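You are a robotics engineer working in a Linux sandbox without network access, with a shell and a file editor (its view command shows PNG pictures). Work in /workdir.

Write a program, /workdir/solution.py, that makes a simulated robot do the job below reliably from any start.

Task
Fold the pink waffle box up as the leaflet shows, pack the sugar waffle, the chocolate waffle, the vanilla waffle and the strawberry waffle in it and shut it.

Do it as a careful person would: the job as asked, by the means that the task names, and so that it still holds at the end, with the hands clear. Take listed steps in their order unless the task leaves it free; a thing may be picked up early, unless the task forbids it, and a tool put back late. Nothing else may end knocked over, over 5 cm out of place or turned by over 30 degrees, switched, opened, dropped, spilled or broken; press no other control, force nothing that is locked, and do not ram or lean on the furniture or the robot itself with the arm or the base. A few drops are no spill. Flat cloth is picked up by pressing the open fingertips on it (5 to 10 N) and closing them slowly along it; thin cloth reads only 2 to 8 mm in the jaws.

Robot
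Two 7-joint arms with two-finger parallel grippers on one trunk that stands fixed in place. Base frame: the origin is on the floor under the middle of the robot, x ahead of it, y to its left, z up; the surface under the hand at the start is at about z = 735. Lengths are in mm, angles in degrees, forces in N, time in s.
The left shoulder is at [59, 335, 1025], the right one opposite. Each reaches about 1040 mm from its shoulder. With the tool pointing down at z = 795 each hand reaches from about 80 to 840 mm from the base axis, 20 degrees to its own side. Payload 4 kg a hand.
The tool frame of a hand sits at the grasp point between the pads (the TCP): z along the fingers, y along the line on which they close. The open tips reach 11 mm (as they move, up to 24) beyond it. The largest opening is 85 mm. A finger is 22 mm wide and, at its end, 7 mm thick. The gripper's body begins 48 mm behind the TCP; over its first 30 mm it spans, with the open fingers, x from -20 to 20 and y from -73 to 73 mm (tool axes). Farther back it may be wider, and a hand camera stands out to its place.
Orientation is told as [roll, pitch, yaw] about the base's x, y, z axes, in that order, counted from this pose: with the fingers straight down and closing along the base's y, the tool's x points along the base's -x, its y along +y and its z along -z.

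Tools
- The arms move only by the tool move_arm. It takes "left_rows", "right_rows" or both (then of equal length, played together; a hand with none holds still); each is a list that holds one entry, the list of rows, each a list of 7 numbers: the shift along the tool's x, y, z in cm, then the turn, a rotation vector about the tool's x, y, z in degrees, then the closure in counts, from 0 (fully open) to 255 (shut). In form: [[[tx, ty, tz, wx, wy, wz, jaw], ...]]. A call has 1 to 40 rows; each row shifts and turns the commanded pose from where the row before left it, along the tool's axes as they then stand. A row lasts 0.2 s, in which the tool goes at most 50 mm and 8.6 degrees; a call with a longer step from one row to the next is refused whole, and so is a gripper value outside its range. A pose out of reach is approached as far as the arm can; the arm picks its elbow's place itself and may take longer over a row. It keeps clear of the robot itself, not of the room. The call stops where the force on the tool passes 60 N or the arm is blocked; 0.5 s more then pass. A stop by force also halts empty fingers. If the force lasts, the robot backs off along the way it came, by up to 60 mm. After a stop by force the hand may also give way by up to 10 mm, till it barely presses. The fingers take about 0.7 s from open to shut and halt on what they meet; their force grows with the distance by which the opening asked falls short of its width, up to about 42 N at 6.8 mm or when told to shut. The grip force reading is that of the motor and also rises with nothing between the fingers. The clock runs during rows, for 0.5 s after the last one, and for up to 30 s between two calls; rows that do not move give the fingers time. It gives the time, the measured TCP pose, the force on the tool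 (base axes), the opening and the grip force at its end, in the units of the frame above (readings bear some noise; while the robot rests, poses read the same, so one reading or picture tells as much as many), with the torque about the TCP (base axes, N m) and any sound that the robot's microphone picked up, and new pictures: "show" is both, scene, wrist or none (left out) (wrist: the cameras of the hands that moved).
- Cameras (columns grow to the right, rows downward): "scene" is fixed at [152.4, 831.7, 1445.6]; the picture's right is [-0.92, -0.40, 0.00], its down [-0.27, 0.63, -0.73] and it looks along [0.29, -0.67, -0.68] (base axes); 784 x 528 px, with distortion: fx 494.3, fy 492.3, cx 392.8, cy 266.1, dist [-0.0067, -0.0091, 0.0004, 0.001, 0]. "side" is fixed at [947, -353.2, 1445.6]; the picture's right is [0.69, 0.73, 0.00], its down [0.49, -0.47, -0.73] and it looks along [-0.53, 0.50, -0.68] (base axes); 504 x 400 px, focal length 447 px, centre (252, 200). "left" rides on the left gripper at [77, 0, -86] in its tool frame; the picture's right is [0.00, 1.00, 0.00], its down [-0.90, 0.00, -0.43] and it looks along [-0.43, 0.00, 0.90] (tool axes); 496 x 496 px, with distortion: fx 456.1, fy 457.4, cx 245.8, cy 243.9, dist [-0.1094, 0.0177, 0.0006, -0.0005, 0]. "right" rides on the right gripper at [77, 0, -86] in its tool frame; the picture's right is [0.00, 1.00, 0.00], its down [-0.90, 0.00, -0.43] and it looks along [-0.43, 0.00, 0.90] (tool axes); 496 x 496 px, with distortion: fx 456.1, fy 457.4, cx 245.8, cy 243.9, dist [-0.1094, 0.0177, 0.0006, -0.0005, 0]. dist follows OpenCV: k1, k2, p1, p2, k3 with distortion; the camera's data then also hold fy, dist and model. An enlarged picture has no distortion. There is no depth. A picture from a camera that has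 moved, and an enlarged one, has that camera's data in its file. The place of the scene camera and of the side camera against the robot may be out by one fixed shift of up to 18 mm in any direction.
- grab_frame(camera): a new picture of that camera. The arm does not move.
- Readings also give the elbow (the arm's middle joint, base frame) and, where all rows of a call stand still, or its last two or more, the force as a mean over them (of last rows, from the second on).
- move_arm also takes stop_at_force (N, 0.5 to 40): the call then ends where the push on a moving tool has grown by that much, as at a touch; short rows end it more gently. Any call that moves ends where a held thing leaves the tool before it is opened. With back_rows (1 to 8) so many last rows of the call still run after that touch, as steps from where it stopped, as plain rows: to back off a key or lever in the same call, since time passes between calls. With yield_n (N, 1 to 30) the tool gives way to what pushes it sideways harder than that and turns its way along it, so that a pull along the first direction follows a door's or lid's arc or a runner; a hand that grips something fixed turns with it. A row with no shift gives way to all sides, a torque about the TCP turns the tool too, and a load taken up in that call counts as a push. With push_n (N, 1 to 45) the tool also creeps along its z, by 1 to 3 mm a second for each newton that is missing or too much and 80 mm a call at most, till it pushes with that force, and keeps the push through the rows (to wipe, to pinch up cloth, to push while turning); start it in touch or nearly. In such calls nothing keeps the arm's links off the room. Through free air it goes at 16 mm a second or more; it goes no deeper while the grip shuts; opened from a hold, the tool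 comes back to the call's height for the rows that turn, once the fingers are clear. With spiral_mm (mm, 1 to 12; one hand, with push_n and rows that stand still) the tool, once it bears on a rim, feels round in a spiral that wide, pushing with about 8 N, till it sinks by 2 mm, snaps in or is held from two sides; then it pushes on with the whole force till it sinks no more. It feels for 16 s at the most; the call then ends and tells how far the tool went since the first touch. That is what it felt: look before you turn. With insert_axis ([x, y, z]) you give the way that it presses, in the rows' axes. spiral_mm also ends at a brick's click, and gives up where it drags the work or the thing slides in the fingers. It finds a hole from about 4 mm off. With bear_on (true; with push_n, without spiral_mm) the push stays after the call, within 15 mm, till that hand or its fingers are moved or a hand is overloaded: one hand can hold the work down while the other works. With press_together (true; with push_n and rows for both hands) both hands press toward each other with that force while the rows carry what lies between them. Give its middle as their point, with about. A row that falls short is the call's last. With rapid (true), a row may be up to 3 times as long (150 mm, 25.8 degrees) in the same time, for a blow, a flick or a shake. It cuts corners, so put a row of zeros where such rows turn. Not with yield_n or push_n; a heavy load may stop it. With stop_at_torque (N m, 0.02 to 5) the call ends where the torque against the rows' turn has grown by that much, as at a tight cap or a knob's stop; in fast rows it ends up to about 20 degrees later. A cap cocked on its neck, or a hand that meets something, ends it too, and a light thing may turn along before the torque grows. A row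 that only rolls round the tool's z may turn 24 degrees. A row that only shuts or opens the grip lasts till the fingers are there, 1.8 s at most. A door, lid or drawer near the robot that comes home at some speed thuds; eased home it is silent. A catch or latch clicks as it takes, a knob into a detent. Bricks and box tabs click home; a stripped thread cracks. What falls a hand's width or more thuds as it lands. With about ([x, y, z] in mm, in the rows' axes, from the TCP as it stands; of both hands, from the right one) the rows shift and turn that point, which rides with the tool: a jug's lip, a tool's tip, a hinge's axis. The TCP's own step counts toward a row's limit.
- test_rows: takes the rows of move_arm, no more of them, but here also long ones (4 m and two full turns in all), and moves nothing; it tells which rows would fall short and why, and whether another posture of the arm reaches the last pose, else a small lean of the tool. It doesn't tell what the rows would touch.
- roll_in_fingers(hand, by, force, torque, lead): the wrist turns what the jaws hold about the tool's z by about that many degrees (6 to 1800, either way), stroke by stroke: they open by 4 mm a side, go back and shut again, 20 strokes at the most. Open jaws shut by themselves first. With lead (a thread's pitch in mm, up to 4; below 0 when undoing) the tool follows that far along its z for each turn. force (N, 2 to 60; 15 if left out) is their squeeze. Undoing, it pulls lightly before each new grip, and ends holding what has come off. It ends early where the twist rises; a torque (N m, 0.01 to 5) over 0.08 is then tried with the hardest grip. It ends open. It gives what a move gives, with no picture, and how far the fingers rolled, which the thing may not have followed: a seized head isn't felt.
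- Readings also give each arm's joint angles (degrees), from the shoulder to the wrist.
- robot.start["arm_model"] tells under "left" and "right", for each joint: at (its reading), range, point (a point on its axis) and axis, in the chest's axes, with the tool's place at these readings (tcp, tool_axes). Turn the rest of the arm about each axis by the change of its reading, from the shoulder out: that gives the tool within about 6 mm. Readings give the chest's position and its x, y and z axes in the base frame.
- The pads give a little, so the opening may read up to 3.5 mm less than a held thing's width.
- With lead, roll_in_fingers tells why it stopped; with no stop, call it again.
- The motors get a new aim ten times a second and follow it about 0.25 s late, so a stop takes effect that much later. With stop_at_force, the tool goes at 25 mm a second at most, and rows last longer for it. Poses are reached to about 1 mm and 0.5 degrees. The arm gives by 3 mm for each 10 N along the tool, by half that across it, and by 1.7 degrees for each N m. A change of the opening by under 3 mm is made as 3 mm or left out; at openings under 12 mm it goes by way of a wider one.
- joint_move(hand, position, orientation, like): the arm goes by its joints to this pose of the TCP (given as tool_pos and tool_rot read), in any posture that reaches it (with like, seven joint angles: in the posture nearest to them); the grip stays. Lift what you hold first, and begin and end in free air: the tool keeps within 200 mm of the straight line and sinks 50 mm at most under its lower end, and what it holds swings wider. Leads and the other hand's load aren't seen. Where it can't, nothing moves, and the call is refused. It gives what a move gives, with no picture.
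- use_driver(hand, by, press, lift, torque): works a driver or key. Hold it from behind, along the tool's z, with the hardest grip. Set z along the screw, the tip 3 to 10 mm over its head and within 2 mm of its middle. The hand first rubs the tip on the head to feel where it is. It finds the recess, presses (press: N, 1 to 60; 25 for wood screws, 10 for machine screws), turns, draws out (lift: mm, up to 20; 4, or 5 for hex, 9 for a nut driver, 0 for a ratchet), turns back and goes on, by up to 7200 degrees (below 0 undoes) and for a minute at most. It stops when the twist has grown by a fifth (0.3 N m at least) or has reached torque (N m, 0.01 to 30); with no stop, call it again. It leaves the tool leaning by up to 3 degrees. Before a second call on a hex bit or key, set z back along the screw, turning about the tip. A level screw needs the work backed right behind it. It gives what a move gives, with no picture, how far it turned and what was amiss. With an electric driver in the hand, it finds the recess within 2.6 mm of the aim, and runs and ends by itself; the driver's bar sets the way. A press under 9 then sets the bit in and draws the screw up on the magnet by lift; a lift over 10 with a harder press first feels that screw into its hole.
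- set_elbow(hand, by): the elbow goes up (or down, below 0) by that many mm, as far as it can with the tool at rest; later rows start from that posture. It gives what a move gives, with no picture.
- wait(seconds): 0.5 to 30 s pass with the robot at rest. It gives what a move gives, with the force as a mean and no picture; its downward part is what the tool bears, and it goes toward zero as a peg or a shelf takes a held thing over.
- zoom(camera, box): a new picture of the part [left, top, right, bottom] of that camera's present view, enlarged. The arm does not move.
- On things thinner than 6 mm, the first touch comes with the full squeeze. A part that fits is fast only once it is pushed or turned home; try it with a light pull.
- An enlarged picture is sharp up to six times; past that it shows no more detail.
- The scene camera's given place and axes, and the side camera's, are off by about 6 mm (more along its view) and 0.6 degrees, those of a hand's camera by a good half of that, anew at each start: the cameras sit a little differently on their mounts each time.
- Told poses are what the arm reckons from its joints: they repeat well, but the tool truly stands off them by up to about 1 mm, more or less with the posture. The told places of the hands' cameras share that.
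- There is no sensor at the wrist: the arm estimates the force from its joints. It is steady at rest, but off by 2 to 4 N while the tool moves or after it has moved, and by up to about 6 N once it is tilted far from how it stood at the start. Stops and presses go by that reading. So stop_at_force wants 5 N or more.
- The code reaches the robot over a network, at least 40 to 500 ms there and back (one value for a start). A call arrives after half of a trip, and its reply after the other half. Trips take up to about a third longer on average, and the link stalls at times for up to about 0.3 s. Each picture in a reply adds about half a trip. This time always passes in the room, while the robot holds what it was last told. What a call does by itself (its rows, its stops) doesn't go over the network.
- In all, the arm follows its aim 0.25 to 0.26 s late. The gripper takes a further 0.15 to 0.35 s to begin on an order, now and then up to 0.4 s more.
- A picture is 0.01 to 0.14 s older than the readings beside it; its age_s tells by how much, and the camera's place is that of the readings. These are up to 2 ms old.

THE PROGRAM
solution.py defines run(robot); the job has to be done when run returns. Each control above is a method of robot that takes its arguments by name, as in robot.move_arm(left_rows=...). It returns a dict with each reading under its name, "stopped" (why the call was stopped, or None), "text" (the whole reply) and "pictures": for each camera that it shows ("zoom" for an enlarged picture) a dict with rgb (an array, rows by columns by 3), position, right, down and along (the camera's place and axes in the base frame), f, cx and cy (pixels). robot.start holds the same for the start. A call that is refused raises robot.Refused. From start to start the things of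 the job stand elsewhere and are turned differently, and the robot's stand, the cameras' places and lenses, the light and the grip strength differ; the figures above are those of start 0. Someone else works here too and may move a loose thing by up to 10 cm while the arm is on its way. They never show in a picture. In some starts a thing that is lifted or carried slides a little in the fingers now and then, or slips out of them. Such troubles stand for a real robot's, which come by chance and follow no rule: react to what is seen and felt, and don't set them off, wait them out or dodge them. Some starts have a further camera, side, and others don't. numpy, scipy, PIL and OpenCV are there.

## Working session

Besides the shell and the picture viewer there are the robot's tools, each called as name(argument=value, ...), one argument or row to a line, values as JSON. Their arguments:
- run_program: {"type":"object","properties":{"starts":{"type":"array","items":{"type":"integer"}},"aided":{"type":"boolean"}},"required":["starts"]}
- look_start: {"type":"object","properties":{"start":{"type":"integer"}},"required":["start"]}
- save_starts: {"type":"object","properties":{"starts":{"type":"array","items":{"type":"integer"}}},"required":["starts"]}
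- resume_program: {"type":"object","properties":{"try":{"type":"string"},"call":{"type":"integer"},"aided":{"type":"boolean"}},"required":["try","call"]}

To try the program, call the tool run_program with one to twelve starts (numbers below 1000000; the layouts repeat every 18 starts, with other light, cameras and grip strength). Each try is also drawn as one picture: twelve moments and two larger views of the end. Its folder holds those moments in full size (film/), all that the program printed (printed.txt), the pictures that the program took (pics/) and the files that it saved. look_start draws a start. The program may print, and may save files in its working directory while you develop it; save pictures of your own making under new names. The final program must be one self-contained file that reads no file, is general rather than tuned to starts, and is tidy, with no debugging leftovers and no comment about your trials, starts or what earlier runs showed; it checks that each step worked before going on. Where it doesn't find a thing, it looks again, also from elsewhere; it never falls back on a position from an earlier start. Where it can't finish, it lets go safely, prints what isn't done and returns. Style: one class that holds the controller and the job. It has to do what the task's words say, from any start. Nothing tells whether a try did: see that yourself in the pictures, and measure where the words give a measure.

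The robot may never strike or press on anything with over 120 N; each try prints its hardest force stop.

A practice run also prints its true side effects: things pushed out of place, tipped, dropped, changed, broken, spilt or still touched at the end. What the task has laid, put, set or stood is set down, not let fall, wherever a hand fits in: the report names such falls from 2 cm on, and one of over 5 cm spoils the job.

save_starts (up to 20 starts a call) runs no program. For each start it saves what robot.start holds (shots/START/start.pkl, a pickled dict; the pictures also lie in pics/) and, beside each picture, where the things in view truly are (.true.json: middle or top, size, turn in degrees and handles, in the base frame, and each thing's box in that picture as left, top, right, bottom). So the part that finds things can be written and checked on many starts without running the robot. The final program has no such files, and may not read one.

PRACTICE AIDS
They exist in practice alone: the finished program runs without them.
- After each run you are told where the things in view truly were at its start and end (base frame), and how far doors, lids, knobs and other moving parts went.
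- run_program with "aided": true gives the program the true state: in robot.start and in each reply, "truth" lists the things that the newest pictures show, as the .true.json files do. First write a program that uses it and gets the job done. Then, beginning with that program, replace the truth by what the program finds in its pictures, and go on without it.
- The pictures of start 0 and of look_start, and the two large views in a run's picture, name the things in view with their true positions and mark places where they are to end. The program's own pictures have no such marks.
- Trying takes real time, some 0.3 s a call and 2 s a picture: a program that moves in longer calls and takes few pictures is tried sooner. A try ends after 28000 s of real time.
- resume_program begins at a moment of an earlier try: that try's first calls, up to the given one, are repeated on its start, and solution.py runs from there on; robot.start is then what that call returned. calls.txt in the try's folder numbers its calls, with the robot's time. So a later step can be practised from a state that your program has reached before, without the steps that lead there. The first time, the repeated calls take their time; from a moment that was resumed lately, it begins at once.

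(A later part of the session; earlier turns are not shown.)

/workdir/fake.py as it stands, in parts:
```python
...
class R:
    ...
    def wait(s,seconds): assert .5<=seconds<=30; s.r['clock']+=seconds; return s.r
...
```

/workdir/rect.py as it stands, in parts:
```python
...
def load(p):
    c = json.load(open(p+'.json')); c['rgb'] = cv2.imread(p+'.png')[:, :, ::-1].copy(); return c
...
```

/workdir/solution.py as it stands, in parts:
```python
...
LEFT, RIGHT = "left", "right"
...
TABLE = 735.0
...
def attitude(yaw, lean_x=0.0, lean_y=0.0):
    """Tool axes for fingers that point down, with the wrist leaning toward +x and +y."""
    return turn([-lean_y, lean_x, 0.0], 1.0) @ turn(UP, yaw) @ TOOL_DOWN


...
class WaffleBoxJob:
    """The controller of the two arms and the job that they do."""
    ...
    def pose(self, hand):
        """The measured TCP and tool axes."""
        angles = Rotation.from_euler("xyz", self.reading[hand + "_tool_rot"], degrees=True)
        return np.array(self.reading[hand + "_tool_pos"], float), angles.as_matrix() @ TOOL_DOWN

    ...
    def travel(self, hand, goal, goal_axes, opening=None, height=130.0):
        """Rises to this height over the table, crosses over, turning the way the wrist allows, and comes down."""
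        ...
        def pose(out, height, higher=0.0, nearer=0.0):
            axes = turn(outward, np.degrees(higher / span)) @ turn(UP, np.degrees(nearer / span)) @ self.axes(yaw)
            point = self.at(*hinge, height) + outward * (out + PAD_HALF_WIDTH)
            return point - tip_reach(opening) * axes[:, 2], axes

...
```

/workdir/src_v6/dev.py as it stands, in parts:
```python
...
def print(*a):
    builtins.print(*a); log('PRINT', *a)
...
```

run_program(
  starts=[3015,3016,3017,3018,3019,3020,3021,3022,3023],
)

```text
start 3015: the program ran to its end; ended at 837 s after 478 calls; force stops 0; side effects: none; picture: runs/069_start3015/film.png
truly, at the start (base frame, mm): pink waffle box middle [389.0, 276.0, 736.0], turned -5.0 degrees; sugar waffle middle [453.0, -195.0, 749.0], turned -25.0 degrees; pink waffle box inside top [389.0, 277.0, 737.0], turned -5.0 degrees; chocolate waffle middle [487.0, -127.0, 749.0], turned -30.0 degrees; vanilla waffle middle [351.0, -143.0, 749.0], turned -28.0 degrees; strawberry waffle middle [385.0, -75.0, 749.0], turned -24.0 degrees; waffle tray middle [419.0, -135.0, 741.0], turned -117.0 degrees; pink waffle box wall top middle [376.0, 139.0, 736.0], turned to -0.0 degrees (shut 90.0, open 0.0); pink waffle box front wall middle [379.0, 166.0, 736.0], turned to -0.0 degrees (shut 90.0, open 0.0); pink waffle box inner wall middle [374.0, 113.0, 736.0], turned to -0.0 degrees (shut 90.0, open 0.0); pink waffle box right front ear middle [509.0, 152.0, 736.0], turned to -0.0 degrees (shut 90.0, open 0.0); pink waffle box right side middle [519.0, 264.0, 736.0], turned to 0.0 degrees (shut 90.0, open 0.0); pink waffle box left front ear middle [249.0, 177.0, 736.0], turned to -0.0 degrees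 (shut 90.0, open 0.0); pink waffle box left side middle [259.0, 288.0, 736.0], turned to 0.0 degrees (shut 90.0, open 0.0); waffle box leaflet middle [737.0, 289.0, 868.0], turned -95.0 degrees; pink waffle box back wall middle [400.0, 385.0, 736.0], turned to -0.0 degrees (shut 90.0, open 0.0)
truly, at the end (base frame, mm): pink waffle box middle [482.0, 116.0, 736.0], turned -3.0 degrees; pink waffle box inside top [482.0, 117.0, 737.0], turned -3.0 degrees; pink waffle box wall top middle [478.0, 33.0, 785.0], turned to 82.1 degrees (shut 90.0, open 0.0); pink waffle box front wall middle [478.0, 30.0, 761.0], turned to 89.5 degrees (shut 90.0, open 0.0); pink waffle box inner wall middle [478.0, 36.0, 762.0], turned to 97.0 degrees (shut 90.0, open 0.0); pink waffle box lid flap middle [478.0, 40.0, 758.0], turned to 85.1 degrees (shut 90.0, open 0.0); pink waffle box lid middle [482.0, 122.0, 782.0], turned to 94.6 degrees (shut 90.0, open 0.0); pink waffle box left lid wing middle [381.0, 124.0, 762.0], turned to 91.6 degrees (shut 90.0, open 0.0); pink waffle box right lid wing middle [584.0, 114.0, 762.0], turned to 90.7 degrees (shut 90.0, open 0.0); pink waffle box left side middle [376.0, 121.0, 761.0], turned to 89.6 degrees (shut 90.0, open 0.0); pink waffle box right side middle [588.0, 110.0, 761.0], turned to 90.0 degrees (shut 90.0, open 0.0); pink waffle box back wall middle [486.0, 202.0, 761.0], turned to 87.6 degrees (shut 90.0, open 0.0); waffle tray middle [419.0, -135.0, 741.0], turned -117.0 degrees; waffle box leaflet middle [737.0, 289.0, 868.0], turned -95.0 degrees
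truly, parts that move: pink waffle box wall top turns from 90 (shut) to 0 (open) degrees: -0 at the start, -0 to 99.6 on the way, 82.1 at the end; pink waffle box front wall turns from 90 (shut) to 0 (open) degrees: -0 at the start, -0 to 90.8 on the way, 89.5 at the end; pink waffle box inner wall turns from 90 (shut) to 0 (open) degrees: -0 at the start, -0 to 108.6 on the way, 97 at the end; pink waffle box right front ear turns from 90 (shut) to 0 (open) degrees: -0 at the start, -7.3 to 147 on the way, 89.6 at the end; pink waffle box right side turns from 90 (shut) to 0 (open) degrees: 0 at the start, 0 to 139.4 on the way, 90 at the end; pink waffle box left front ear turns from 90 (shut) to 0 (open) degrees: -0 at the start, -9.4 to 147.1 on the way, 89.6 at the end; pink waffle box left side turns from 90 (shut) to 0 (open) degrees: 0 at the start, 0 to 140.3 on the way, 89.6 at the end; pink waffle box back wall turns from 90 (shut) to 0 (open) degrees: -0 at the start, -0.2 to 91.1 on the way, 87.6 at the end
The box is folded, packed and shut.

start 3016: the program ran to its end; ended at 870 s after 564 calls; force stops 0; side effects: none; picture: runs/069_start3016/film.png
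truly, at the start (base frame, mm): pink waffle box middle [434.0, 232.0, 736.0], turned 28.0 degrees; sugar waffle middle [489.0, -58.0, 749.0], turned 106.0 degrees; pink waffle box inside top [433.0, 234.0, 737.0], turned 28.0 degrees; chocolate waffle middle [416.0, -76.0, 749.0], turned 101.0 degrees; vanilla waffle middle [516.0, -168.0, 749.0], turned 103.0 degrees; strawberry waffle middle [443.0, -186.0, 749.0], turned 107.0 degrees; pink waffle box right side middle [549.0, 295.0, 736.0], turned to 0.0 degrees (shut 90.0, open 0.0); pink waffle box back wall middle [382.0, 329.0, 736.0], turned to -0.0 degrees (shut 90.0, open 0.0); pink waffle box right back ear middle [497.0, 391.0, 736.0], turned to 0.0 degrees (shut 90.0, open 0.0); pink waffle box front wall middle [486.0, 136.0, 736.0], turned to -0.0 degrees (shut 90.0, open 0.0); pink waffle box right front ear middle [602.0, 196.0, 736.0], turned to -0.0 degrees (shut 90.0, open 0.0); pink waffle box wall top middle [499.0, 112.0, 736.0], turned to -0.0 degrees (shut 90.0, open 0.0); pink waffle box left side middle [319.0, 170.0, 736.0], turned to 0.0 degrees (shut 90.0, open 0.0); waffle tray middle [466.0, -122.0, 741.0], turned 14.0 degrees; pink waffle box inner wall middle [512.0, 88.0, 736.0], turned to -0.0 degrees (shut 90.0, open 0.0); pink waffle box lid middle [331.0, 422.0, 736.0], turned to -0.0 degrees (shut 90.0, open 0.0)
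truly, at the end (base frame, mm): pink waffle box inside top [477.0, 133.0, 737.0], turned -3.0 degrees; pink waffle box wall top middle [472.0, 49.0, 785.0], turned to 83.6 degrees (shut 90.0, open 0.0); pink waffle box front wall middle [472.0, 46.0, 761.0], turned to 89.4 degrees (shut 90.0, open 0.0); pink waffle box inner wall middle [473.0, 52.0, 762.0], turned to 95.5 degrees (shut 90.0, open 0.0); pink waffle box lid flap middle [473.0, 56.0, 759.0], turned to 85.5 degrees (shut 90.0, open 0.0); pink waffle box lid middle [477.0, 138.0, 782.0], turned to 94.3 degrees (shut 90.0, open 0.0); pink waffle box left lid wing middle [375.0, 141.0, 763.0], turned to 91.1 degrees (shut 90.0, open 0.0); pink waffle box right lid wing middle [579.0, 129.0, 763.0], turned to 90.7 degrees (shut 90.0, open 0.0); pink waffle box left side middle [371.0, 137.0, 761.0], turned to 89.5 degrees (shut 90.0, open 0.0); pink waffle box right side middle [583.0, 126.0, 761.0], turned to 90.3 degrees (shut 90.0, open 0.0); pink waffle box back wall middle [482.0, 218.0, 761.0], turned to 87.6 degrees (shut 90.0, open 0.0); waffle tray middle [466.0, -122.0, 741.0], turned 14.0 degrees; pink waffle box right back ear middle [561.0, 210.0, 760.0], turned to 89.5 degrees (shut 90.0, open 0.0); waffle box leaflet middle [782.0, 196.0, 868.0], turned -92.0 degrees
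truly, parts that move: pink waffle box right side turns from 90 (shut) to 0 (open) degrees: 0 at the start, 0 to 139.3 on the way, 90.3 at the end; pink waffle box back wall turns from 90 (shut) to 0 (open) degrees: -0 at the start, -0.2 to 90.8 on the way, 87.6 at the end; pink waffle box right back ear turns from 90 (shut) to 0 (open) degrees: 0 at the start, -7.3 to 147.5 on the way, 89.5 at the end; pink waffle box front wall turns from 90 (shut) to 0 (open) degrees: -0 at the start, -0 to 90.8 on the way, 89.4 at the end; pink waffle box right front ear turns from 90 (shut) to 0 (open) degrees: -0 at the start, -7.3 to 146.9 on the way, 89.6 at the end; pink waffle box wall top turns from 90 (shut) to 0 (open) degrees: -0 at the start, -0 to 99.9 on the way, 83.6 at the end; pink waffle box left side turns from 90 (shut) to 0 (open) degrees: 0 at the start, 0 to 140 on the way, 89.5 at the end; pink waffle box inner wall turns from 90 (shut) to 0 (open) degrees: -0 at the start, -0 to 107.7 on the way, 95.5 at the end
Trying again: a waffle has slipped out of the fingers.
Trying again: a waffle has slipped out of the fingers.
Trying again: a waffle has slipped out of the fingers.
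Trying again: the strawberry waffle did not get into the box.
The box is folded, packed and shut.

start 3017: the program ran to its end; ended at 1488 s after 865 calls; force stops 3, the hardest at 137 N; side effects: none; picture: runs/069_start3017/film.png
truly, at the start (base frame, mm): pink waffle box middle [405.0, 115.0, 736.0], turned 18.0 degrees; sugar waffle middle [406.0, -247.0, 749.0], turned 75.0 degrees; pink waffle box inside top [404.0, 116.0, 737.0], turned 18.0 degrees; chocolate waffle middle [334.0, -225.0, 749.0], turned 70.0 degrees; vanilla waffle middle [373.0, -356.0, 749.0], turned 72.0 degrees; strawberry waffle middle [300.0, -334.0, 749.0], turned 76.0 degrees; pink waffle box front wall middle [440.0, 10.0, 736.0], turned to -0.0 degrees (shut 90.0, open 0.0); pink waffle box wall top middle [448.0, -15.0, 736.0], turned to -0.0 degrees (shut 90.0, open 0.0); pink waffle box right side middle [529.0, 156.0, 736.0], turned to 0.0 degrees (shut 90.0, open 0.0); pink waffle box right front ear middle [564.0, 50.0, 736.0], turned to -0.0 degrees (shut 90.0, open 0.0); pink waffle box inner wall middle [456.0, -41.0, 736.0], turned to -0.0 degrees (shut 90.0, open 0.0); waffle tray middle [353.0, -290.0, 741.0], turned -17.0 degrees; pink waffle box back wall middle [370.0, 219.0, 736.0], turned to -0.0 degrees (shut 90.0, open 0.0); pink waffle box left side middle [281.0, 74.0, 736.0], turned to 0.0 degrees (shut 90.0, open 0.0); pink waffle box left front ear middle [316.0, -32.0, 736.0], turned to -0.0 degrees (shut 90.0, open 0.0); pink waffle box right back ear middle [494.0, 260.0, 736.0], turned to 0.0 degrees (shut 90.0, open 0.0)
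truly, at the end (base frame, mm): pink waffle box middle [487.0, 49.0, 736.0], turned -1.0 degrees; sugar waffle middle [406.0, -247.0, 749.0], turned 75.0 degrees; pink waffle box inside top [487.0, 50.0, 737.0], turned -1.0 degrees; chocolate waffle middle [334.0, -225.0, 749.0], turned 70.0 degrees; vanilla waffle middle [373.0, -356.0, 749.0], turned 72.0 degrees; strawberry waffle middle [300.0, -334.0, 749.0], turned 76.0 degrees; pink waffle box lid flap middle [490.0, 306.0, 878.0], turned to 58.8 degrees (shut 90.0, open 0.0); pink waffle box left lid wing middle [387.0, 234.0, 829.0], turned to 89.9 degrees (shut 90.0, open 0.0); pink waffle box lid middle [489.0, 241.0, 811.0], turned to -0.8 degrees (shut 90.0, open 0.0); pink waffle box right lid wing middle [591.0, 231.0, 829.0], turned to 90.1 degrees (shut 90.0, open 0.0); pink waffle box back wall middle [488.0, 154.0, 750.0], turned to 35.7 degrees (shut 90.0, open 0.0); pink waffle box left back ear middle [408.0, 134.0, 761.0], turned to 86.0 degrees (shut 90.0, open 0.0); pink waffle box right back ear middle [568.0, 132.0, 760.0], turned to 86.9 degrees (shut 90.0, open 0.0); pink waffle box left side middle [380.0, 50.0, 761.0], turned to 89.0 degrees (shut 90.0, open 0.0); pink waffle box wall top middle [486.0, -34.0, 785.0], turned to 83.4 degrees (shut 90.0, open 0.0); pink waffle box right side middle [593.0, 48.0, 761.0], turned to 90.6 degrees (shut 90.0, open 0.0)
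truly, parts that move: pink waffle box front wall turns from 90 (shut) to 0 (open) degrees: -0 at the start, -0 to 90.5 on the way, 89.5 at the end; pink waffle box wall top turns from 90 (shut) to 0 (open) degrees: -0 at the start, -0 to 99.8 on the way, 83.4 at the end; pink waffle box right side turns from 90 (shut) to 0 (open) degrees: 0 at the start, 0 to 139.5 on the way, 90.6 at the end; pink waffle box right front ear turns from 90 (shut) to 0 (open) degrees: -0 at the start, -0.8 to 146.9 on the way, 89.6 at the end; pink waffle box inner wall turns from 90 (shut) to 0 (open) degrees: -0 at the start, -0 to 108.3 on the way, 95.7 at the end; pink waffle box back wall turns from 90 (shut) to 0 (open) degrees: -0 at the start, -0.2 to 90.6 on the way, 35.7 at the end; pink waffle box left side turns from 90 (shut) to 0 (open) degrees: 0 at the start, 0 to 140 on the way, 89 at the end; pink waffle box left front ear turns from 90 (shut) to 0 (open) degrees: -0 at the start, -8.6 to 147.7 on the way, 89.6 at the end
Trying again: the right hand did not get to its place.
Trying again: the right hand did not get to its place.
Trying again: the right hand did not get to its place.
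Trying again: the right hand did not get to its place.
Trying again: the right hand did not get to its place.
Trying again: the right hand did not get to its place.
Trying again: the right hand did not get to its place.
Trying again: the right hand did not get to its place.
Trying again: the right hand did not get to its place.
Trying again: the right hand did not get to its place.
Trying again: the right hand did not get to its place.
Trying again: the right hand did not get to its place.
Trying again: the sugar waffle did not get into the box.
Trying again: the right hand did not get to its place.
Trying again: the right hand did not get to its place.
Trying again: the right hand did not get to its place.
Trying again: the right hand did not get to its place.
Trying again: the right hand did not get to its place.
Trying again: the right hand did not get to its place.
Trying again: the right hand did not get to its place.
Trying again: the right hand did not get to its place.
Trying again: the right hand did not get to its place.
Trying again: the right hand did not get to its place.
Trying again: the right hand did not get to its place.
Trying again: the right hand did not get to its place.
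Trying again: the sugar waffle did not get into the box.
Trying again: the right hand did not get to its place.
Trying again: the right hand did not get to its place.
Trying again: the right hand did not get to its place.
Trying again: the right hand did not get to its place.
Giving up: the right hand did not get to its place. Not done: packing, lid.

start 3018: the program ran to its end; ended at 735 s after 448 calls; force stops 0; side effects: none; picture: runs/069_start3018/film.png
truly, at the start (base frame, mm): pink waffle box middle [400.0, 214.0, 736.0], turned -14.0 degrees; sugar waffle middle [506.0, -126.0, 749.0], turned 74.0 degrees; pink waffle box inside top [401.0, 215.0, 737.0], turned -14.0 degrees; chocolate waffle middle [433.0, -102.0, 749.0], turned 69.0 degrees; vanilla waffle middle [471.0, -234.0, 749.0], turned 71.0 degrees; strawberry waffle middle [398.0, -211.0, 749.0], turned 75.0 degrees; waffle tray middle [452.0, -168.0, 741.0], turned -18.0 degrees; pink waffle box right back ear middle [553.0, 289.0, 736.0], turned to 0.0 degrees (shut 90.0, open 0.0); pink waffle box right side middle [527.0, 182.0, 736.0], turned to 0.0 degrees (shut 90.0, open 0.0); pink waffle box back wall middle [427.0, 321.0, 736.0], turned to -0.0 degrees (shut 90.0, open 0.0); pink waffle box right lid wing middle [570.0, 397.0, 736.0], turned to 0.0 degrees (shut 90.0, open 0.0); pink waffle box lid middle [452.0, 423.0, 736.0], turned to 0.0 degrees (shut 90.0, open 0.0); pink waffle box right front ear middle [500.0, 74.0, 736.0], turned to -0.0 degrees (shut 90.0, open 0.0); pink waffle box front wall middle [374.0, 107.0, 736.0], turned to -0.0 degrees (shut 90.0, open 0.0); pink waffle box wall top middle [367.0, 81.0, 736.0], turned to -0.0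 degrees (shut 90.0, open 0.0); pink waffle box left back ear middle [300.0, 351.0, 736.0], turned to 0.0 degrees (shut 90.0, open 0.0)
truly, at the end (base frame, mm): pink waffle box inside top [488.0, 93.0, 737.0], turned 0.0 degrees; pink waffle box wall top middle [488.0, 8.0, 785.0], turned to 84.1 degrees (shut 90.0, open 0.0); pink waffle box front wall middle [488.0, 5.0, 761.0], turned to 89.4 degrees (shut 90.0, open 0.0); pink waffle box inner wall middle [488.0, 11.0, 762.0], turned to 95.1 degrees (shut 90.0, open 0.0); pink waffle box lid flap middle [488.0, 15.0, 758.0], turned to 85.2 degrees (shut 90.0, open 0.0); pink waffle box lid middle [488.0, 97.0, 782.0], turned to 94.6 degrees (shut 90.0, open 0.0); pink waffle box left lid wing middle [386.0, 94.0, 762.0], turned to 90.8 degrees (shut 90.0, open 0.0); pink waffle box right lid wing middle [590.0, 95.0, 762.0], turned to 89.7 degrees (shut 90.0, open 0.0); pink waffle box left side middle [382.0, 91.0, 761.0], turned to 89.5 degrees (shut 90.0, open 0.0); pink waffle box back wall middle [488.0, 178.0, 761.0], turned to 87.6 degrees (shut 90.0, open 0.0); pink waffle box right side middle [594.0, 91.0, 761.0], turned to 89.8 degrees (shut 90.0, open 0.0); waffle tray middle [452.0, -168.0, 741.0], turned -18.0 degrees; waffle box leaflet middle [794.0, 257.0, 868.0], turned -83.0 degrees
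truly, parts that move: pink waffle box right back ear turns from 90 (shut) to 0 (open) degrees: 0 at the start, -5.2 to 146.7 on the way, 89.4 at the end; pink waffle box right side turns from 90 (shut) to 0 (open) degrees: 0 at the start, 0 to 138.3 on the way, 89.8 at the end; pink waffle box back wall turns from 90 (shut) to 0 (open) degrees: -0 at the start, -0 to 90.7 on the way, 87.6 at the end; pink waffle box right lid wing turns from 90 (shut) to 0 (open) degrees: 0 at the start, 0 to 152.9 on the way, 89.7 at the end; pink waffle box lid turns from 90 (shut) to 0 (open) degrees: 0 at the start, -0.8 to 94.6 on the way, 94.6 at the end; pink waffle box right front ear turns from 90 (shut) to 0 (open) degrees: -0 at the start, -5.2 to 146.2 on the way, 89.6 at the end; pink waffle box front wall turns from 90 (shut) to 0 (open) degrees: -0 at the start, -0 to 90.5 on the way, 89.4 at the end; pink waffle box wall top turns from 90 (shut) to 0 (open) degrees: -0 at the start, -0 to 98.8 on the way, 84.1 at the end
The box is folded, packed and shut.

start 3019: the program ran to its end; ended at 817 s after 455 calls; force stops 0; side effects: none; picture: runs/069_start3019/film.png
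truly, at the start (base frame, mm): pink waffle box middle [428.0, 208.0, 736.0], turned 12.0 degrees; sugar waffle middle [447.0, -195.0, 749.0], turned -66.0 degrees; pink waffle box inside top [428.0, 210.0, 737.0], turned 12.0 degrees; chocolate waffle middle [517.0, -167.0, 749.0], turned -71.0 degrees; vanilla waffle middle [405.0, -89.0, 749.0], turned -69.0 degrees; strawberry waffle middle [475.0, -61.0, 749.0], turned -65.0 degrees; pink waffle box right front ear middle [579.0, 126.0, 736.0], turned to -0.0 degrees (shut 90.0, open 0.0); pink waffle box right side middle [556.0, 235.0, 736.0], turned to 0.0 degrees (shut 90.0, open 0.0); pink waffle box front wall middle [451.0, 100.0, 736.0], turned to -0.0 degrees (shut 90.0, open 0.0); pink waffle box wall top middle [457.0, 74.0, 736.0], turned to -0.0 degrees (shut 90.0, open 0.0); pink waffle box inner wall middle [462.0, 48.0, 736.0], turned to -0.0 degrees (shut 90.0, open 0.0); pink waffle box right back ear middle [533.0, 342.0, 736.0], turned to 0.0 degrees (shut 90.0, open 0.0); pink waffle box back wall middle [406.0, 316.0, 736.0], turned to -0.0 degrees (shut 90.0, open 0.0); waffle tray middle [461.0, -128.0, 741.0], turned -158.0 degrees; waffle box leaflet middle [786.0, 79.0, 868.0], turned -86.0 degrees; pink waffle box left front ear middle [324.0, 72.0, 736.0], turned to -0.0 degrees (shut 90.0, open 0.0)
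truly, at the end (base frame, mm): pink waffle box inside top [481.0, 135.0, 737.0], turned -3.0 degrees; pink waffle box wall top middle [477.0, 51.0, 785.0], turned to 83.1 degrees (shut 90.0, open 0.0); pink waffle box front wall middle [477.0, 48.0, 761.0], turned to 89.5 degrees (shut 90.0, open 0.0); pink waffle box inner wall middle [477.0, 54.0, 762.0], turned to 96.0 degrees (shut 90.0, open 0.0); pink waffle box lid flap middle [477.0, 58.0, 758.0], turned to 85.1 degrees (shut 90.0, open 0.0); pink waffle box lid middle [481.0, 140.0, 782.0], turned to 94.7 degrees (shut 90.0, open 0.0); pink waffle box right lid wing middle [584.0, 132.0, 762.0], turned to 88.5 degrees (shut 90.0, open 0.0); pink waffle box left lid wing middle [380.0, 143.0, 762.0], turned to 91.6 degrees (shut 90.0, open 0.0); pink waffle box back wall middle [486.0, 220.0, 761.0], turned to 87.6 degrees (shut 90.0, open 0.0); pink waffle box right side middle [587.0, 128.0, 761.0], turned to 90.5 degrees (shut 90.0, open 0.0); pink waffle box left side middle [375.0, 139.0, 761.0], turned to 89.6 degrees (shut 90.0, open 0.0); waffle tray middle [461.0, -128.0, 741.0], turned -158.0 degrees; waffle box leaflet middle [786.0, 79.0, 868.0], turned -86.0 degrees
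truly, parts that move: pink waffle box right front ear turns from 90 (shut) to 0 (open) degrees: -0 at the start, -9.3 to 148 on the way, 89.6 at the end; pink waffle box right side turns from 90 (shut) to 0 (open) degrees: 0 at the start, 0 to 140.3 on the way, 90.5 at the end; pink waffle box front wall turns from 90 (shut) to 0 (open) degrees: -0 at the start, -0 to 90.8 on the way, 89.5 at the end; pink waffle box wall top turns from 90 (shut) to 0 (open) degrees: -0 at the start, -0 to 98.9 on the way, 83.1 at the end; pink waffle box inner wall turns from 90 (shut) to 0 (open) degrees: -0 at the start, -0 to 108.2 on the way, 96 at the end; pink waffle box right back ear turns from 90 (shut) to 0 (open) degrees: 0 at the start, -9.2 to 147.3 on the way, 89.5 at the end; pink waffle box back wall turns from 90 (shut) to 0 (open) degrees: -0 at the start, -0 to 90.9 on the way, 87.6 at the end; pink waffle box left front ear turns from 90 (shut) to 0 (open) degrees: -0 at the start, -8 to 147.5 on the way, 89.6 at the end
The box is folded, packed and shut.

start 3020: the program ran to its end; ended at 760 s after 461 calls; force stops 0; side effects: none; picture: runs/069_start3020/film.png
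truly, at the start (base frame, mm): pink waffle box middle [424.0, 200.0, 736.0], turned -26.0 degrees; sugar waffle middle [478.0, -133.0, 749.0], turned 70.0 degrees; pink waffle box inside top [424.0, 202.0, 737.0], turned -26.0 degrees; chocolate waffle middle [408.0, -105.0, 749.0], turned 65.0 degrees; vanilla waffle middle [435.0, -239.0, 749.0], turned 67.0 degrees; strawberry waffle middle [365.0, -210.0, 749.0], turned 71.0 degrees; waffle tray middle [422.0, -172.0, 741.0], turned -22.0 degrees; pink waffle box front wall middle [376.0, 101.0, 736.0], turned to -0.0 degrees (shut 90.0, open 0.0); pink waffle box wall top middle [364.0, 77.0, 736.0], turned to -0.0 degrees (shut 90.0, open 0.0); pink waffle box right side middle [541.0, 144.0, 736.0], turned to 0.0 degrees (shut 90.0, open 0.0); pink waffle box right front ear middle [493.0, 43.0, 736.0], turned to -0.0 degrees (shut 90.0, open 0.0); pink waffle box inner wall middle [353.0, 53.0, 736.0], turned to -0.0 degrees (shut 90.0, open 0.0); pink waffle box back wall middle [471.0, 299.0, 736.0], turned to -0.0 degrees (shut 90.0, open 0.0); pink waffle box left side middle [306.0, 257.0, 736.0], turned to 0.0 degrees (shut 90.0, open 0.0); pink waffle box left front ear middle [258.0, 156.0, 736.0], turned to -0.0 degrees (shut 90.0, open 0.0); pink waffle box right back ear middle [588.0, 242.0, 736.0], turned to 0.0 degrees (shut 90.0, open 0.0)
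truly, at the end (base frame, mm): pink waffle box inside top [495.0, 91.0, 737.0], turned 0.0 degrees; pink waffle box wall top middle [496.0, 6.0, 785.0], turned to 84.1 degrees (shut 90.0, open 0.0); pink waffle box front wall middle [496.0, 3.0, 761.0], turned to 89.4 degrees (shut 90.0, open 0.0); pink waffle box inner wall middle [496.0, 10.0, 762.0], turned to 95.0 degrees (shut 90.0, open 0.0); pink waffle box lid flap middle [496.0, 14.0, 758.0], turned to 85.1 degrees (shut 90.0, open 0.0); pink waffle box lid middle [495.0, 96.0, 782.0], turned to 94.6 degrees (shut 90.0, open 0.0); pink waffle box left lid wing middle [393.0, 92.0, 762.0], turned to 90.5 degrees (shut 90.0, open 0.0); pink waffle box right lid wing middle [597.0, 94.0, 762.0], turned to 89.3 degrees (shut 90.0, open 0.0); pink waffle box right side middle [601.0, 90.0, 761.0], turned to 90.1 degrees (shut 90.0, open 0.0); pink waffle box left side middle [388.0, 88.0, 761.0], turned to 89.6 degrees (shut 90.0, open 0.0); pink waffle box back wall middle [494.0, 176.0, 761.0], turned to 87.6 degrees (shut 90.0, open 0.0); waffle tray middle [422.0, -172.0, 741.0], turned -22.0 degrees; waffle box leaflet middle [783.0, 144.0, 868.0], turned -79.0 degrees
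truly, parts that move: pink waffle box front wall turns from 90 (shut) to 0 (open) degrees: -0 at the start, -0 to 90.5 on the way, 89.4 at the end; pink waffle box wall top turns from 90 (shut) to 0 (open) degrees: -0 at the start, -0 to 99.3 on the way, 84.1 at the end; pink waffle box right side turns from 90 (shut) to 0 (open) degrees: 0 at the start, 0 to 139.7 on the way, 90.1 at the end; pink waffle box right front ear turns from 90 (shut) to 0 (open) degrees: -0 at the start, -8 to 145.2 on the way, 89.6 at the end; pink waffle box inner wall turns from 90 (shut) to 0 (open) degrees: -0 at the start, -0 to 108.1 on the way, 95 at the end; pink waffle box back wall turns from 90 (shut) to 0 (open) degrees: -0 at the start, -0 to 90.9 on the way, 87.6 at the end; pink waffle box left side turns from 90 (shut) to 0 (open) degrees: 0 at the start, 0 to 140.4 on the way, 89.6 at the end; pink waffle box left front ear turns from 90 (shut) to 0 (open) degrees: -0 at the start, -9.6 to 147.7 on the way, 89.6 at the end
The box is folded, packed and shut.

start 3021: the program ran to its end; ended at 814 s after 468 calls; force stops 0; side effects: none; picture: runs/069_start3021/film.png
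truly, at the start (base frame, mm): pink waffle box middle [418.0, 73.0, 736.0], turned -7.0 degrees; sugar waffle middle [403.0, -232.0, 749.0], turned 115.0 degrees; pink waffle box inside top [419.0, 74.0, 737.0], turned -7.0 degrees; chocolate waffle middle [333.0, -261.0, 749.0], turned 110.0 degrees; vanilla waffle middle [448.0, -337.0, 749.0], turned 112.0 degrees; strawberry waffle middle [378.0, -366.0, 749.0], turned 116.0 degrees; pink waffle box front wall middle [405.0, -37.0, 736.0], turned to -0.0 degrees (shut 90.0, open 0.0); pink waffle box left side middle [289.0, 89.0, 736.0], turned to 0.0 degrees (shut 90.0, open 0.0); pink waffle box wall top middle [402.0, -64.0, 736.0], turned to -0.0 degrees (shut 90.0, open 0.0); pink waffle box left front ear middle [275.0, -22.0, 736.0], turned to -0.0 degrees (shut 90.0, open 0.0); pink waffle box inner wall middle [398.0, -90.0, 736.0], turned to -0.0 degrees (shut 90.0, open 0.0); pink waffle box back wall middle [432.0, 182.0, 736.0], turned to -0.0 degrees (shut 90.0, open 0.0); pink waffle box left back ear middle [303.0, 197.0, 736.0], turned to 0.0 degrees (shut 90.0, open 0.0); pink waffle box right side middle [548.0, 57.0, 736.0], turned to 0.0 degrees (shut 90.0, open 0.0); pink waffle box right front ear middle [534.0, -55.0, 736.0], turned to -0.0 degrees (shut 90.0, open 0.0); pink waffle box right back ear middle [561.0, 165.0, 736.0], turned to 0.0 degrees (shut 90.0, open 0.0)
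truly, at the end (base frame, mm): pink waffle box middle [492.0, 48.0, 736.0], turned 0.0 degrees; pink waffle box inside top [492.0, 49.0, 737.0], turned 0.0 degrees; pink waffle box wall top middle [492.0, -35.0, 785.0], turned to 84.1 degrees (shut 90.0, open 0.0); pink waffle box front wall middle [492.0, -38.0, 761.0], turned to 89.4 degrees (shut 90.0, open 0.0); pink waffle box inner wall middle [492.0, -32.0, 762.0], turned to 95.0 degrees (shut 90.0, open 0.0); pink waffle box lid flap middle [492.0, -28.0, 758.0], turned to 85.1 degrees (shut 90.0, open 0.0); pink waffle box lid middle [492.0, 54.0, 782.0], turned to 94.7 degrees (shut 90.0, open 0.0); pink waffle box left lid wing middle [390.0, 51.0, 762.0], turned to 89.9 degrees (shut 90.0, open 0.0); pink waffle box right lid wing middle [595.0, 52.0, 762.0], turned to 88.4 degrees (shut 90.0, open 0.0); pink waffle box right side middle [598.0, 48.0, 761.0], turned to 89.9 degrees (shut 90.0, open 0.0); pink waffle box left side middle [386.0, 47.0, 761.0], turned to 89.6 degrees (shut 90.0, open 0.0); pink waffle box back wall middle [492.0, 134.0, 761.0], turned to 87.6 degrees (shut 90.0, open 0.0); pink waffle box left back ear middle [412.0, 130.0, 761.0], turned to 89.5 degrees (shut 90.0, open 0.0); waffle tray middle [391.0, -299.0, 741.0], turned 23.0 degrees; waffle box leaflet middle [797.0, 46.0, 868.0], turned -108.0 degrees
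truly, parts that move: pink waffle box front wall turns from 90 (shut) to 0 (open) degrees: -0 at the start, -0 to 90.6 on the way, 89.4 at the end; pink waffle box left side turns from 90 (shut) to 0 (open) degrees: 0 at the start, 0 to 139.9 on the way, 89.6 at the end; pink waffle box wall top turns from 90 (shut) to 0 (open) degrees: -0 at the start, -0 to 99.8 on the way, 84.1 at the end; pink waffle box left front ear turns from 90 (shut) to 0 (open) degrees: -0 at the start, -8.5 to 147.3 on the way, 89.6 at the end; pink waffle box inner wall turns from 90 (shut) to 0 (open) degrees: -0 at the start, -0 to 108.2 on the way, 95 at the end; pink waffle box back wall turns from 90 (shut) to 0 (open) degrees: -0 at the start, -0 to 90.6 on the way, 87.6 at the end; pink waffle box left back ear turns from 90 (shut) to 0 (open) degrees: 0 at the start, -8.5 to 149.1 on the way, 89.5 at the end; pink waffle box right side turns from 90 (shut) to 0 (open) degrees: 0 at the start, 0 to 140 on the way, 89.9 at the end
Trying again: the waffle is not where it should be.
The box is folded, packed and shut.

start 3022: the program ran to its end; ended at 897 s after 444 calls; force stops 0; side effects: none; picture: runs/069_start3022/film.png
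truly, at the start (base frame, mm): pink waffle box middle [450.0, 180.0, 736.0], turned -34.0 degrees; sugar waffle middle [415.0, -139.0, 749.0], turned -167.0 degrees; pink waffle box inside top [451.0, 182.0, 737.0], turned -34.0 degrees; chocolate waffle middle [430.0, -213.0, 749.0], turned -172.0 degrees; vanilla waffle middle [527.0, -117.0, 749.0], turned -170.0 degrees; strawberry waffle middle [542.0, -191.0, 749.0], turned -166.0 degrees; waffle tray middle [478.0, -165.0, 741.0], turned 101.0 degrees; pink waffle box back wall middle [512.0, 271.0, 736.0], turned to -0.0 degrees (shut 90.0, open 0.0); pink waffle box right side middle [559.0, 107.0, 736.0], turned to 0.0 degrees (shut 90.0, open 0.0); pink waffle box right back ear middle [620.0, 198.0, 736.0], turned to 0.0 degrees (shut 90.0, open 0.0); pink waffle box front wall middle [389.0, 89.0, 736.0], turned to -0.0 degrees (shut 90.0, open 0.0); pink waffle box lid middle [571.0, 359.0, 736.0], turned to 0.0 degrees (shut 90.0, open 0.0); pink waffle box left side middle [342.0, 254.0, 736.0], turned to 0.0 degrees (shut 90.0, open 0.0); pink waffle box left back ear middle [404.0, 344.0, 736.0], turned to 0.0 degrees (shut 90.0, open 0.0); pink waffle box right front ear middle [496.0, 15.0, 736.0], turned to -0.0 degrees (shut 90.0, open 0.0); pink waffle box wall top middle [373.0, 67.0, 736.0], turned to -0.0 degrees (shut 90.0, open 0.0)
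truly, at the end (base frame, mm): pink waffle box inside top [489.0, 67.0, 737.0], turned 0.0 degrees; pink waffle box wall top middle [489.0, -17.0, 785.0], turned to 83.1 degrees (shut 90.0, open 0.0); pink waffle box front wall middle [489.0, -20.0, 761.0], turned to 89.5 degrees (shut 90.0, open 0.0); pink waffle box inner wall middle [489.0, -14.0, 762.0], turned to 96.0 degrees (shut 90.0, open 0.0); pink waffle box lid flap middle [489.0, -10.0, 758.0], turned to 85.1 degrees (shut 90.0, open 0.0); pink waffle box lid middle [489.0, 72.0, 782.0], turned to 94.7 degrees (shut 90.0, open 0.0); waffle tray middle [478.0, -165.0, 741.0], turned 101.0 degrees; pink waffle box left lid wing middle [387.0, 69.0, 762.0], turned to 90.1 degrees (shut 90.0, open 0.0); pink waffle box right lid wing middle [591.0, 70.0, 762.0], turned to 89.5 degrees (shut 90.0, open 0.0); pink waffle box left side middle [383.0, 65.0, 761.0], turned to 89.6 degrees (shut 90.0, open 0.0); pink waffle box right side middle [595.0, 66.0, 761.0], turned to 89.9 degrees (shut 90.0, open 0.0); pink waffle box back wall middle [489.0, 152.0, 761.0], turned to 87.6 degrees (shut 90.0, open 0.0); waffle box leaflet middle [833.0, 124.0, 868.0], turned -92.0 degrees
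truly, parts that move: pink waffle box back wall turns from 90 (shut) to 0 (open) degrees: -0 at the start, -0 to 90.8 on the way, 87.6 at the end; pink waffle box right side turns from 90 (shut) to 0 (open) degrees: 0 at the start, 0 to 137.7 on the way, 89.9 at the end; pink waffle box right back ear turns from 90 (shut) to 0 (open) degrees: 0 at the start, -3.9 to 147.1 on the way, 89.4 at the end; pink waffle box front wall turns from 90 (shut) to 0 (open) degrees: -0 at the start, -0 to 90.4 on the way, 89.5 at the end; pink waffle box lid turns from 90 (shut) to 0 (open) degrees: 0 at the start, -0.8 to 94.7 on the way, 94.7 at the end; pink waffle box left side turns from 90 (shut) to 0 (open) degrees: 0 at the start, 0 to 140 on the way, 89.6 at the end; pink waffle box left back ear turns from 90 (shut) to 0 (open) degrees: 0 at the start, -8.6 to 147.7 on the way, 89.6 at the end; pink waffle box right front ear turns from 90 (shut) to 0 (open) degrees: -0 at the start, -3.9 to 146.3 on the way, 89.6 at the end
The box is folded, packed and shut.

start 3023: the program ran to its end; ended at 889 s after 448 calls; force stops 0; side effects: none; picture: runs/069_start3023/film.png
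truly, at the start (base frame, mm): pink waffle box middle [367.0, 151.0, 736.0], turned -17.0 degrees; sugar waffle middle [414.0, -273.0, 749.0], turned -31.0 degrees; pink waffle box inside top [367.0, 153.0, 737.0], turned -17.0 degrees; chocolate waffle middle [455.0, -210.0, 749.0], turned -36.0 degrees; vanilla waffle middle [318.0, -211.0, 749.0], turned -34.0 degrees; strawberry waffle middle [360.0, -147.0, 749.0], turned -30.0 degrees; pink waffle box right side middle [492.0, 113.0, 736.0], turned to 0.0 degrees (shut 90.0, open 0.0); pink waffle box right back ear middle [523.0, 218.0, 736.0], turned to 0.0 degrees (shut 90.0, open 0.0); waffle box leaflet middle [735.0, 184.0, 868.0], turned -79.0 degrees; pink waffle box right front ear middle [459.0, 6.0, 736.0], turned to -0.0 degrees (shut 90.0, open 0.0); pink waffle box back wall middle [399.0, 257.0, 736.0], turned to -0.0 degrees (shut 90.0, open 0.0); pink waffle box right lid wing middle [547.0, 326.0, 736.0], turned to 0.0 degrees (shut 90.0, open 0.0); pink waffle box front wall middle [335.0, 46.0, 736.0], turned to -0.0 degrees (shut 90.0, open 0.0); pink waffle box wall top middle [327.0, 20.0, 736.0], turned to -0.0 degrees (shut 90.0, open 0.0); pink waffle box inner wall middle [319.0, -5.0, 736.0], turned to -0.0 degrees (shut 90.0, open 0.0); waffle tray middle [387.0, -210.0, 741.0], turned -123.0 degrees
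truly, at the end (base frame, mm): pink waffle box inside top [491.0, 12.0, 737.0], turned 13.0 degrees; pink waffle box wall top middle [510.0, -70.0, 785.0], turned to 83.1 degrees (shut 90.0, open 0.0); pink waffle box front wall middle [510.0, -73.0, 761.0], turned to 89.5 degrees (shut 90.0, open 0.0); pink waffle box inner wall middle [509.0, -67.0, 762.0], turned to 96.0 degrees (shut 90.0, open 0.0); pink waffle box lid flap middle [508.0, -63.0, 758.0], turned to 85.1 degrees (shut 90.0, open 0.0); pink waffle box lid middle [490.0, 17.0, 782.0], turned to 94.7 degrees (shut 90.0, open 0.0); pink waffle box left lid wing middle [391.0, -9.0, 762.0], turned to 89.9 degrees (shut 90.0, open 0.0); pink waffle box left side middle [388.0, -13.0, 761.0], turned to 89.6 degrees (shut 90.0, open 0.0); pink waffle box right lid wing middle [590.0, 37.0, 762.0], turned to 89.2 degrees (shut 90.0, open 0.0); pink waffle box back wall middle [472.0, 95.0, 761.0], turned to 87.6 degrees (shut 90.0, open 0.0); pink waffle box right side middle [595.0, 34.0, 761.0], turned to 90.3 degrees (shut 90.0, open 0.0); waffle tray middle [387.0, -210.0, 741.0], turned -123.0 degrees; waffle box leaflet middle [735.0, 184.0, 868.0], turned -79.0 degrees
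truly, parts that move: pink waffle box right side turns from 90 (shut) to 0 (open) degrees: 0 at the start, 0 to 139.2 on the way, 90.3 at the end; pink waffle box right back ear turns from 90 (shut) to 0 (open) degrees: 0 at the start, -6.9 to 148.9 on the way, 89.5 at the end; pink waffle box right front ear turns from 90 (shut) to 0 (open) degrees: -0 at the start, -7 to 146.1 on the way, 89.6 at the end; pink waffle box back wall turns from 90 (shut) to 0 (open) degrees: -0 at the start, -0 to 91.1 on the way, 87.6 at the end; pink waffle box right lid wing turns from 90 (shut) to 0 (open) degrees: 0 at the start, 0 to 151.7 on the way, 89.2 at the end; pink waffle box front wall turns from 90 (shut) to 0 (open) degrees: -0 at the start, -0 to 91.6 on the way, 89.5 at the end; pink waffle box wall top turns from 90 (shut) to 0 (open) degrees: -0 at the start, -0 to 99.8 on the way, 83.1 at the end; pink waffle box inner wall turns from 90 (shut) to 0 (open) degrees: -0 at the start, -0 to 107.9 on the way, 96 at the end
The box is folded, packed and shut.
```

```bash
cd /workdir; ls runs/069_start3017; sed -n 1,3p runs/069_start3017/calls.txt | cut -c1-300; sed -n 296,350p runs/069_start3017/calls.txt | cut -c1-200; grep -n -i -E "stop|force" runs/069_start3017/calls.txt | grep -v stop_at | cut -c1-200 | head
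```

```text
calls.txt
film
film.png
pics
printed.txt
solution.py
1 16.6 s joint_move
2 19.3 s joint_move
3 19.8 s grab_frame
296 641.8 s grab_frame
297 644.4 s move_arm
298 646.1 s move_arm
299 648.4 s move_arm
300 649.7 s move_arm
301 655.7 s move_arm
302 663.6 s wait
303 666.0 s move_arm
304 668.3 s move_arm
305 671.7 s move_arm
306 678.1 s move_arm
307 678.5 s grab_frame
308 679.2 s grab_frame
309 679.8 s grab_frame
310 680.4 s grab_frame
311 684.4 s move_arm
312 691.2 s move_arm
313 691.6 s grab_frame
314 692.2 s grab_frame
315 692.8 s grab_frame
316 693.4 s grab_frame
317 695.6 s move_arm
318 698.1 s move_arm
319 701.5 s move_arm
320 704.1 s move_arm
321 710.3 s move_arm
322 713.5 s move_arm
323 713.9 s grab_frame
324 714.5 s grab_frame
325 715.1 s grab_frame
326 715.9 s grab_frame
327 719.1 s move_arm
328 719.5 s grab_frame
329 722.7 s move_arm
330 723.8 s move_arm
331 724.9 s move_arm
332 725.9 s move_arm
333 727.0 s move_arm
334 730.1 s move_arm
335 731.6 s move_arm
336 734.1 s joint_move
337 737.3 s joint_move
338 738.8 s move_arm
339 740.3 s move_arm
340 740.6 s grab_frame
341 741.2 s grab_frame
342 741.8 s grab_frame
343 742.5 s grab_frame
344 745.3 s move_arm
345 745.7 s grab_frame
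346 748.8 s move_arm
347 749.2 s grab_frame
348 752.1 s move_arm
349 753.1 s move_arm
350 754.2 s move_arm
```

View /workdir/runs/069_start3017/film.png

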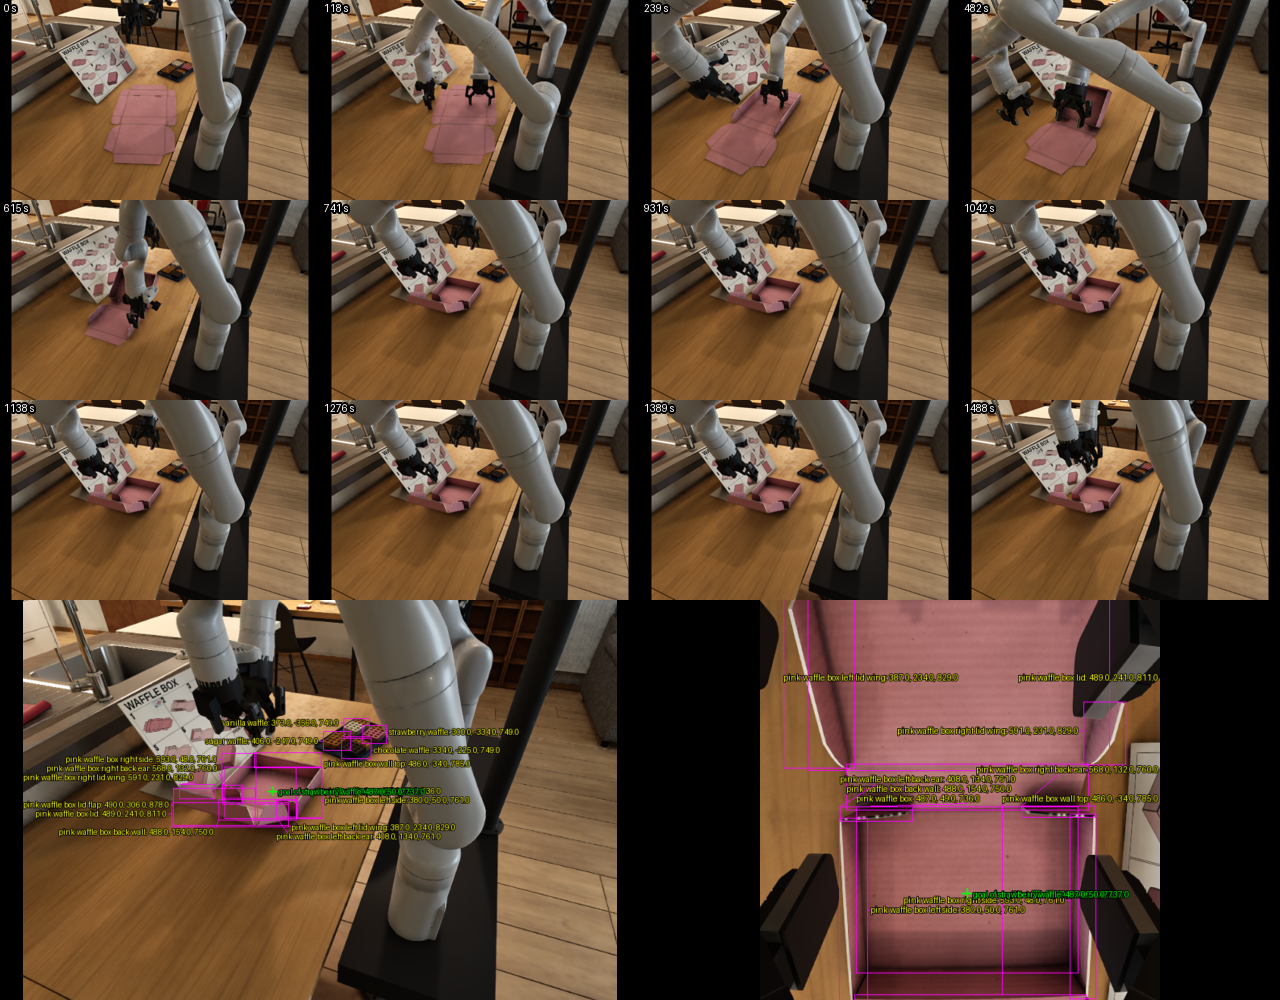

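```bash
cd /workdir; tail -42 runs/069_start3017/calls.txt | awk '{printf "%s:%s:%s  ", $1,$2,substr($4,1,4)}'; echo; python3 - <<'EOF'
import json,glob,numpy as np
np.set_printoptions(precision=2,suppress=True)
fs=sorted(glob.glob('runs/069_start3017/pics/*.json'))
print(len(fs))
for f in fs[-26:]:
    d=json.load(open(f))
    if 'right' in f or 'left' in f: print(f.split('/')[-1], np.round(d['position']), np.array(d['along']), np.array(d['right']))
EOF
ls shots | head -3; cat > /tmp/mini.py <<'EOF'

class Talk:
    def __init__(s, r): s.r = r; s.Refused = r.Refused
    def __getattr__(s, n):
        def call(**k):
            r = getattr(s.r, n)(**k)
            print(n, [l[:330] for l in r['text'].split('\n') if l.split(':')[0] not in r], r['stopped'], r.get('right_tool_pos'), r.get('right_tool_rot'), r.get('right_joint angles'), r.get('right_elbow'), r.get('chest position'))
            return r
        return call
def run(robot):
    j = WaffleBoxJob.__new__(WaffleBoxJob); j.robot = Talk(robot); j.reading = j.robot.wait(seconds=0.5)
    j.aim = {h: j.pose(h) for h in (LEFT, RIGHT)}; j.opening = {h: 85.0 for h in (LEFT, RIGHT)}; j.relief = {}; j.clicks = 0; j.carrying = False
    try: j.travel(RIGHT, np.array([353.0, -320.0, TABLE + 230]), attitude(-90, 0, -25), 85.0)
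    except RuntimeError as e: print(e)
EOF
cat src/[a-g]_*.py /tmp/mini.py > solution.py
```

```text
824:1432.5:grab  825:1433.1:grab  826:1433.7:grab  827:1434.3:grab  828:1437.2:move  829:1437.6:grab  830:1440.8:move  831:1441.2:grab  832:1443.9:move  833:1445.0:move  834:1446.3:move  835:1447.5:move  836:1448.5:move  837:1451.7:move  838:1453.4:move  839:1454.6:join  840:1455.8:join  841:1457.2:move  842:1458.7:move  843:1459.1:grab  844:1459.7:grab  845:1460.3:grab  846:1460.9:grab  847:1463.8:move  848:1464.2:grab  849:1467.5:move  850:1467.8:grab  851:1470.4:move  852:1471.5:move  853:1472.6:move  854:1473.7:move  855:1474.8:move  856:1477.4:move  857:1478.5:move  858:1479.7:move  859:1480.8:move  860:1481.9:move  861:1483.6:move  862:1484.7:move  863:1485.8:move  864:1486.9:move  865:1488.0:move  
319
804_left.json [ 489.  247. 1096.] [-0.    0.01 -1.  ] [-1.    0.01  0.  ]
807_right.json [ 488.   52. 1037.] [ 0.01 -0.01 -1.  ] [ 1.   -0.    0.01]
809_right.json [ 562.  300. 1077.] [ 0.   -0.01 -1.  ] [ 1. -0.  0.]
822_right.json [ 488.  -56. 1086.] [-0.    0.17 -0.99] [ 1.   -0.01 -0.  ]
823_left.json [ 488.  247. 1095.] [-0.    0.01 -1.  ] [-1.    0.01  0.  ]
826_right.json [ 488.   51. 1036.] [ 0.   -0.01 -1.  ] [ 1. -0.  0.]
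838_right.json [ 487.  -57. 1086.] [-0.    0.17 -0.99] [ 1.   -0.01 -0.  ]
839_left.json [ 488.  247. 1095.] [-0.    0.01 -1.  ] [-1.    0.01  0.  ]
842_right.json [ 488.   53. 1037.] [-0. -0. -1.] [ 1.  0. -0.]
855_right.json [ 487.  -57. 1085.] [-0.    0.17 -0.99] [ 1.   -0.01 -0.  ]
856_left.json [ 488.  248. 1095.] [ 0.    0.01 -1.  ] [-1.    0.01 -0.  ]
859_right.json [ 488.   52. 1037.] [ 0.   -0.01 -1.  ] [1. 0. 0.]
861_right.json [ 509.  272. 1075.] [ 0.    0.01 -1.  ] [1. 0. 0.]
874_right.json [ 486.  -58. 1085.] [-0.    0.17 -0.99] [ 1. -0. -0.]
875_left.json [ 489.  248. 1095.] [ 0.  0. -1.] [-1.    0.01 -0.  ]
878_right.json [ 486.   53. 1036.] [ 0.   -0.01 -1.  ] [1. 0. 0.]
880_right.json [ 522.  278. 1080.] [ 0.    0.01 -1.  ] [1.   0.01 0.  ]
0
1
10
```

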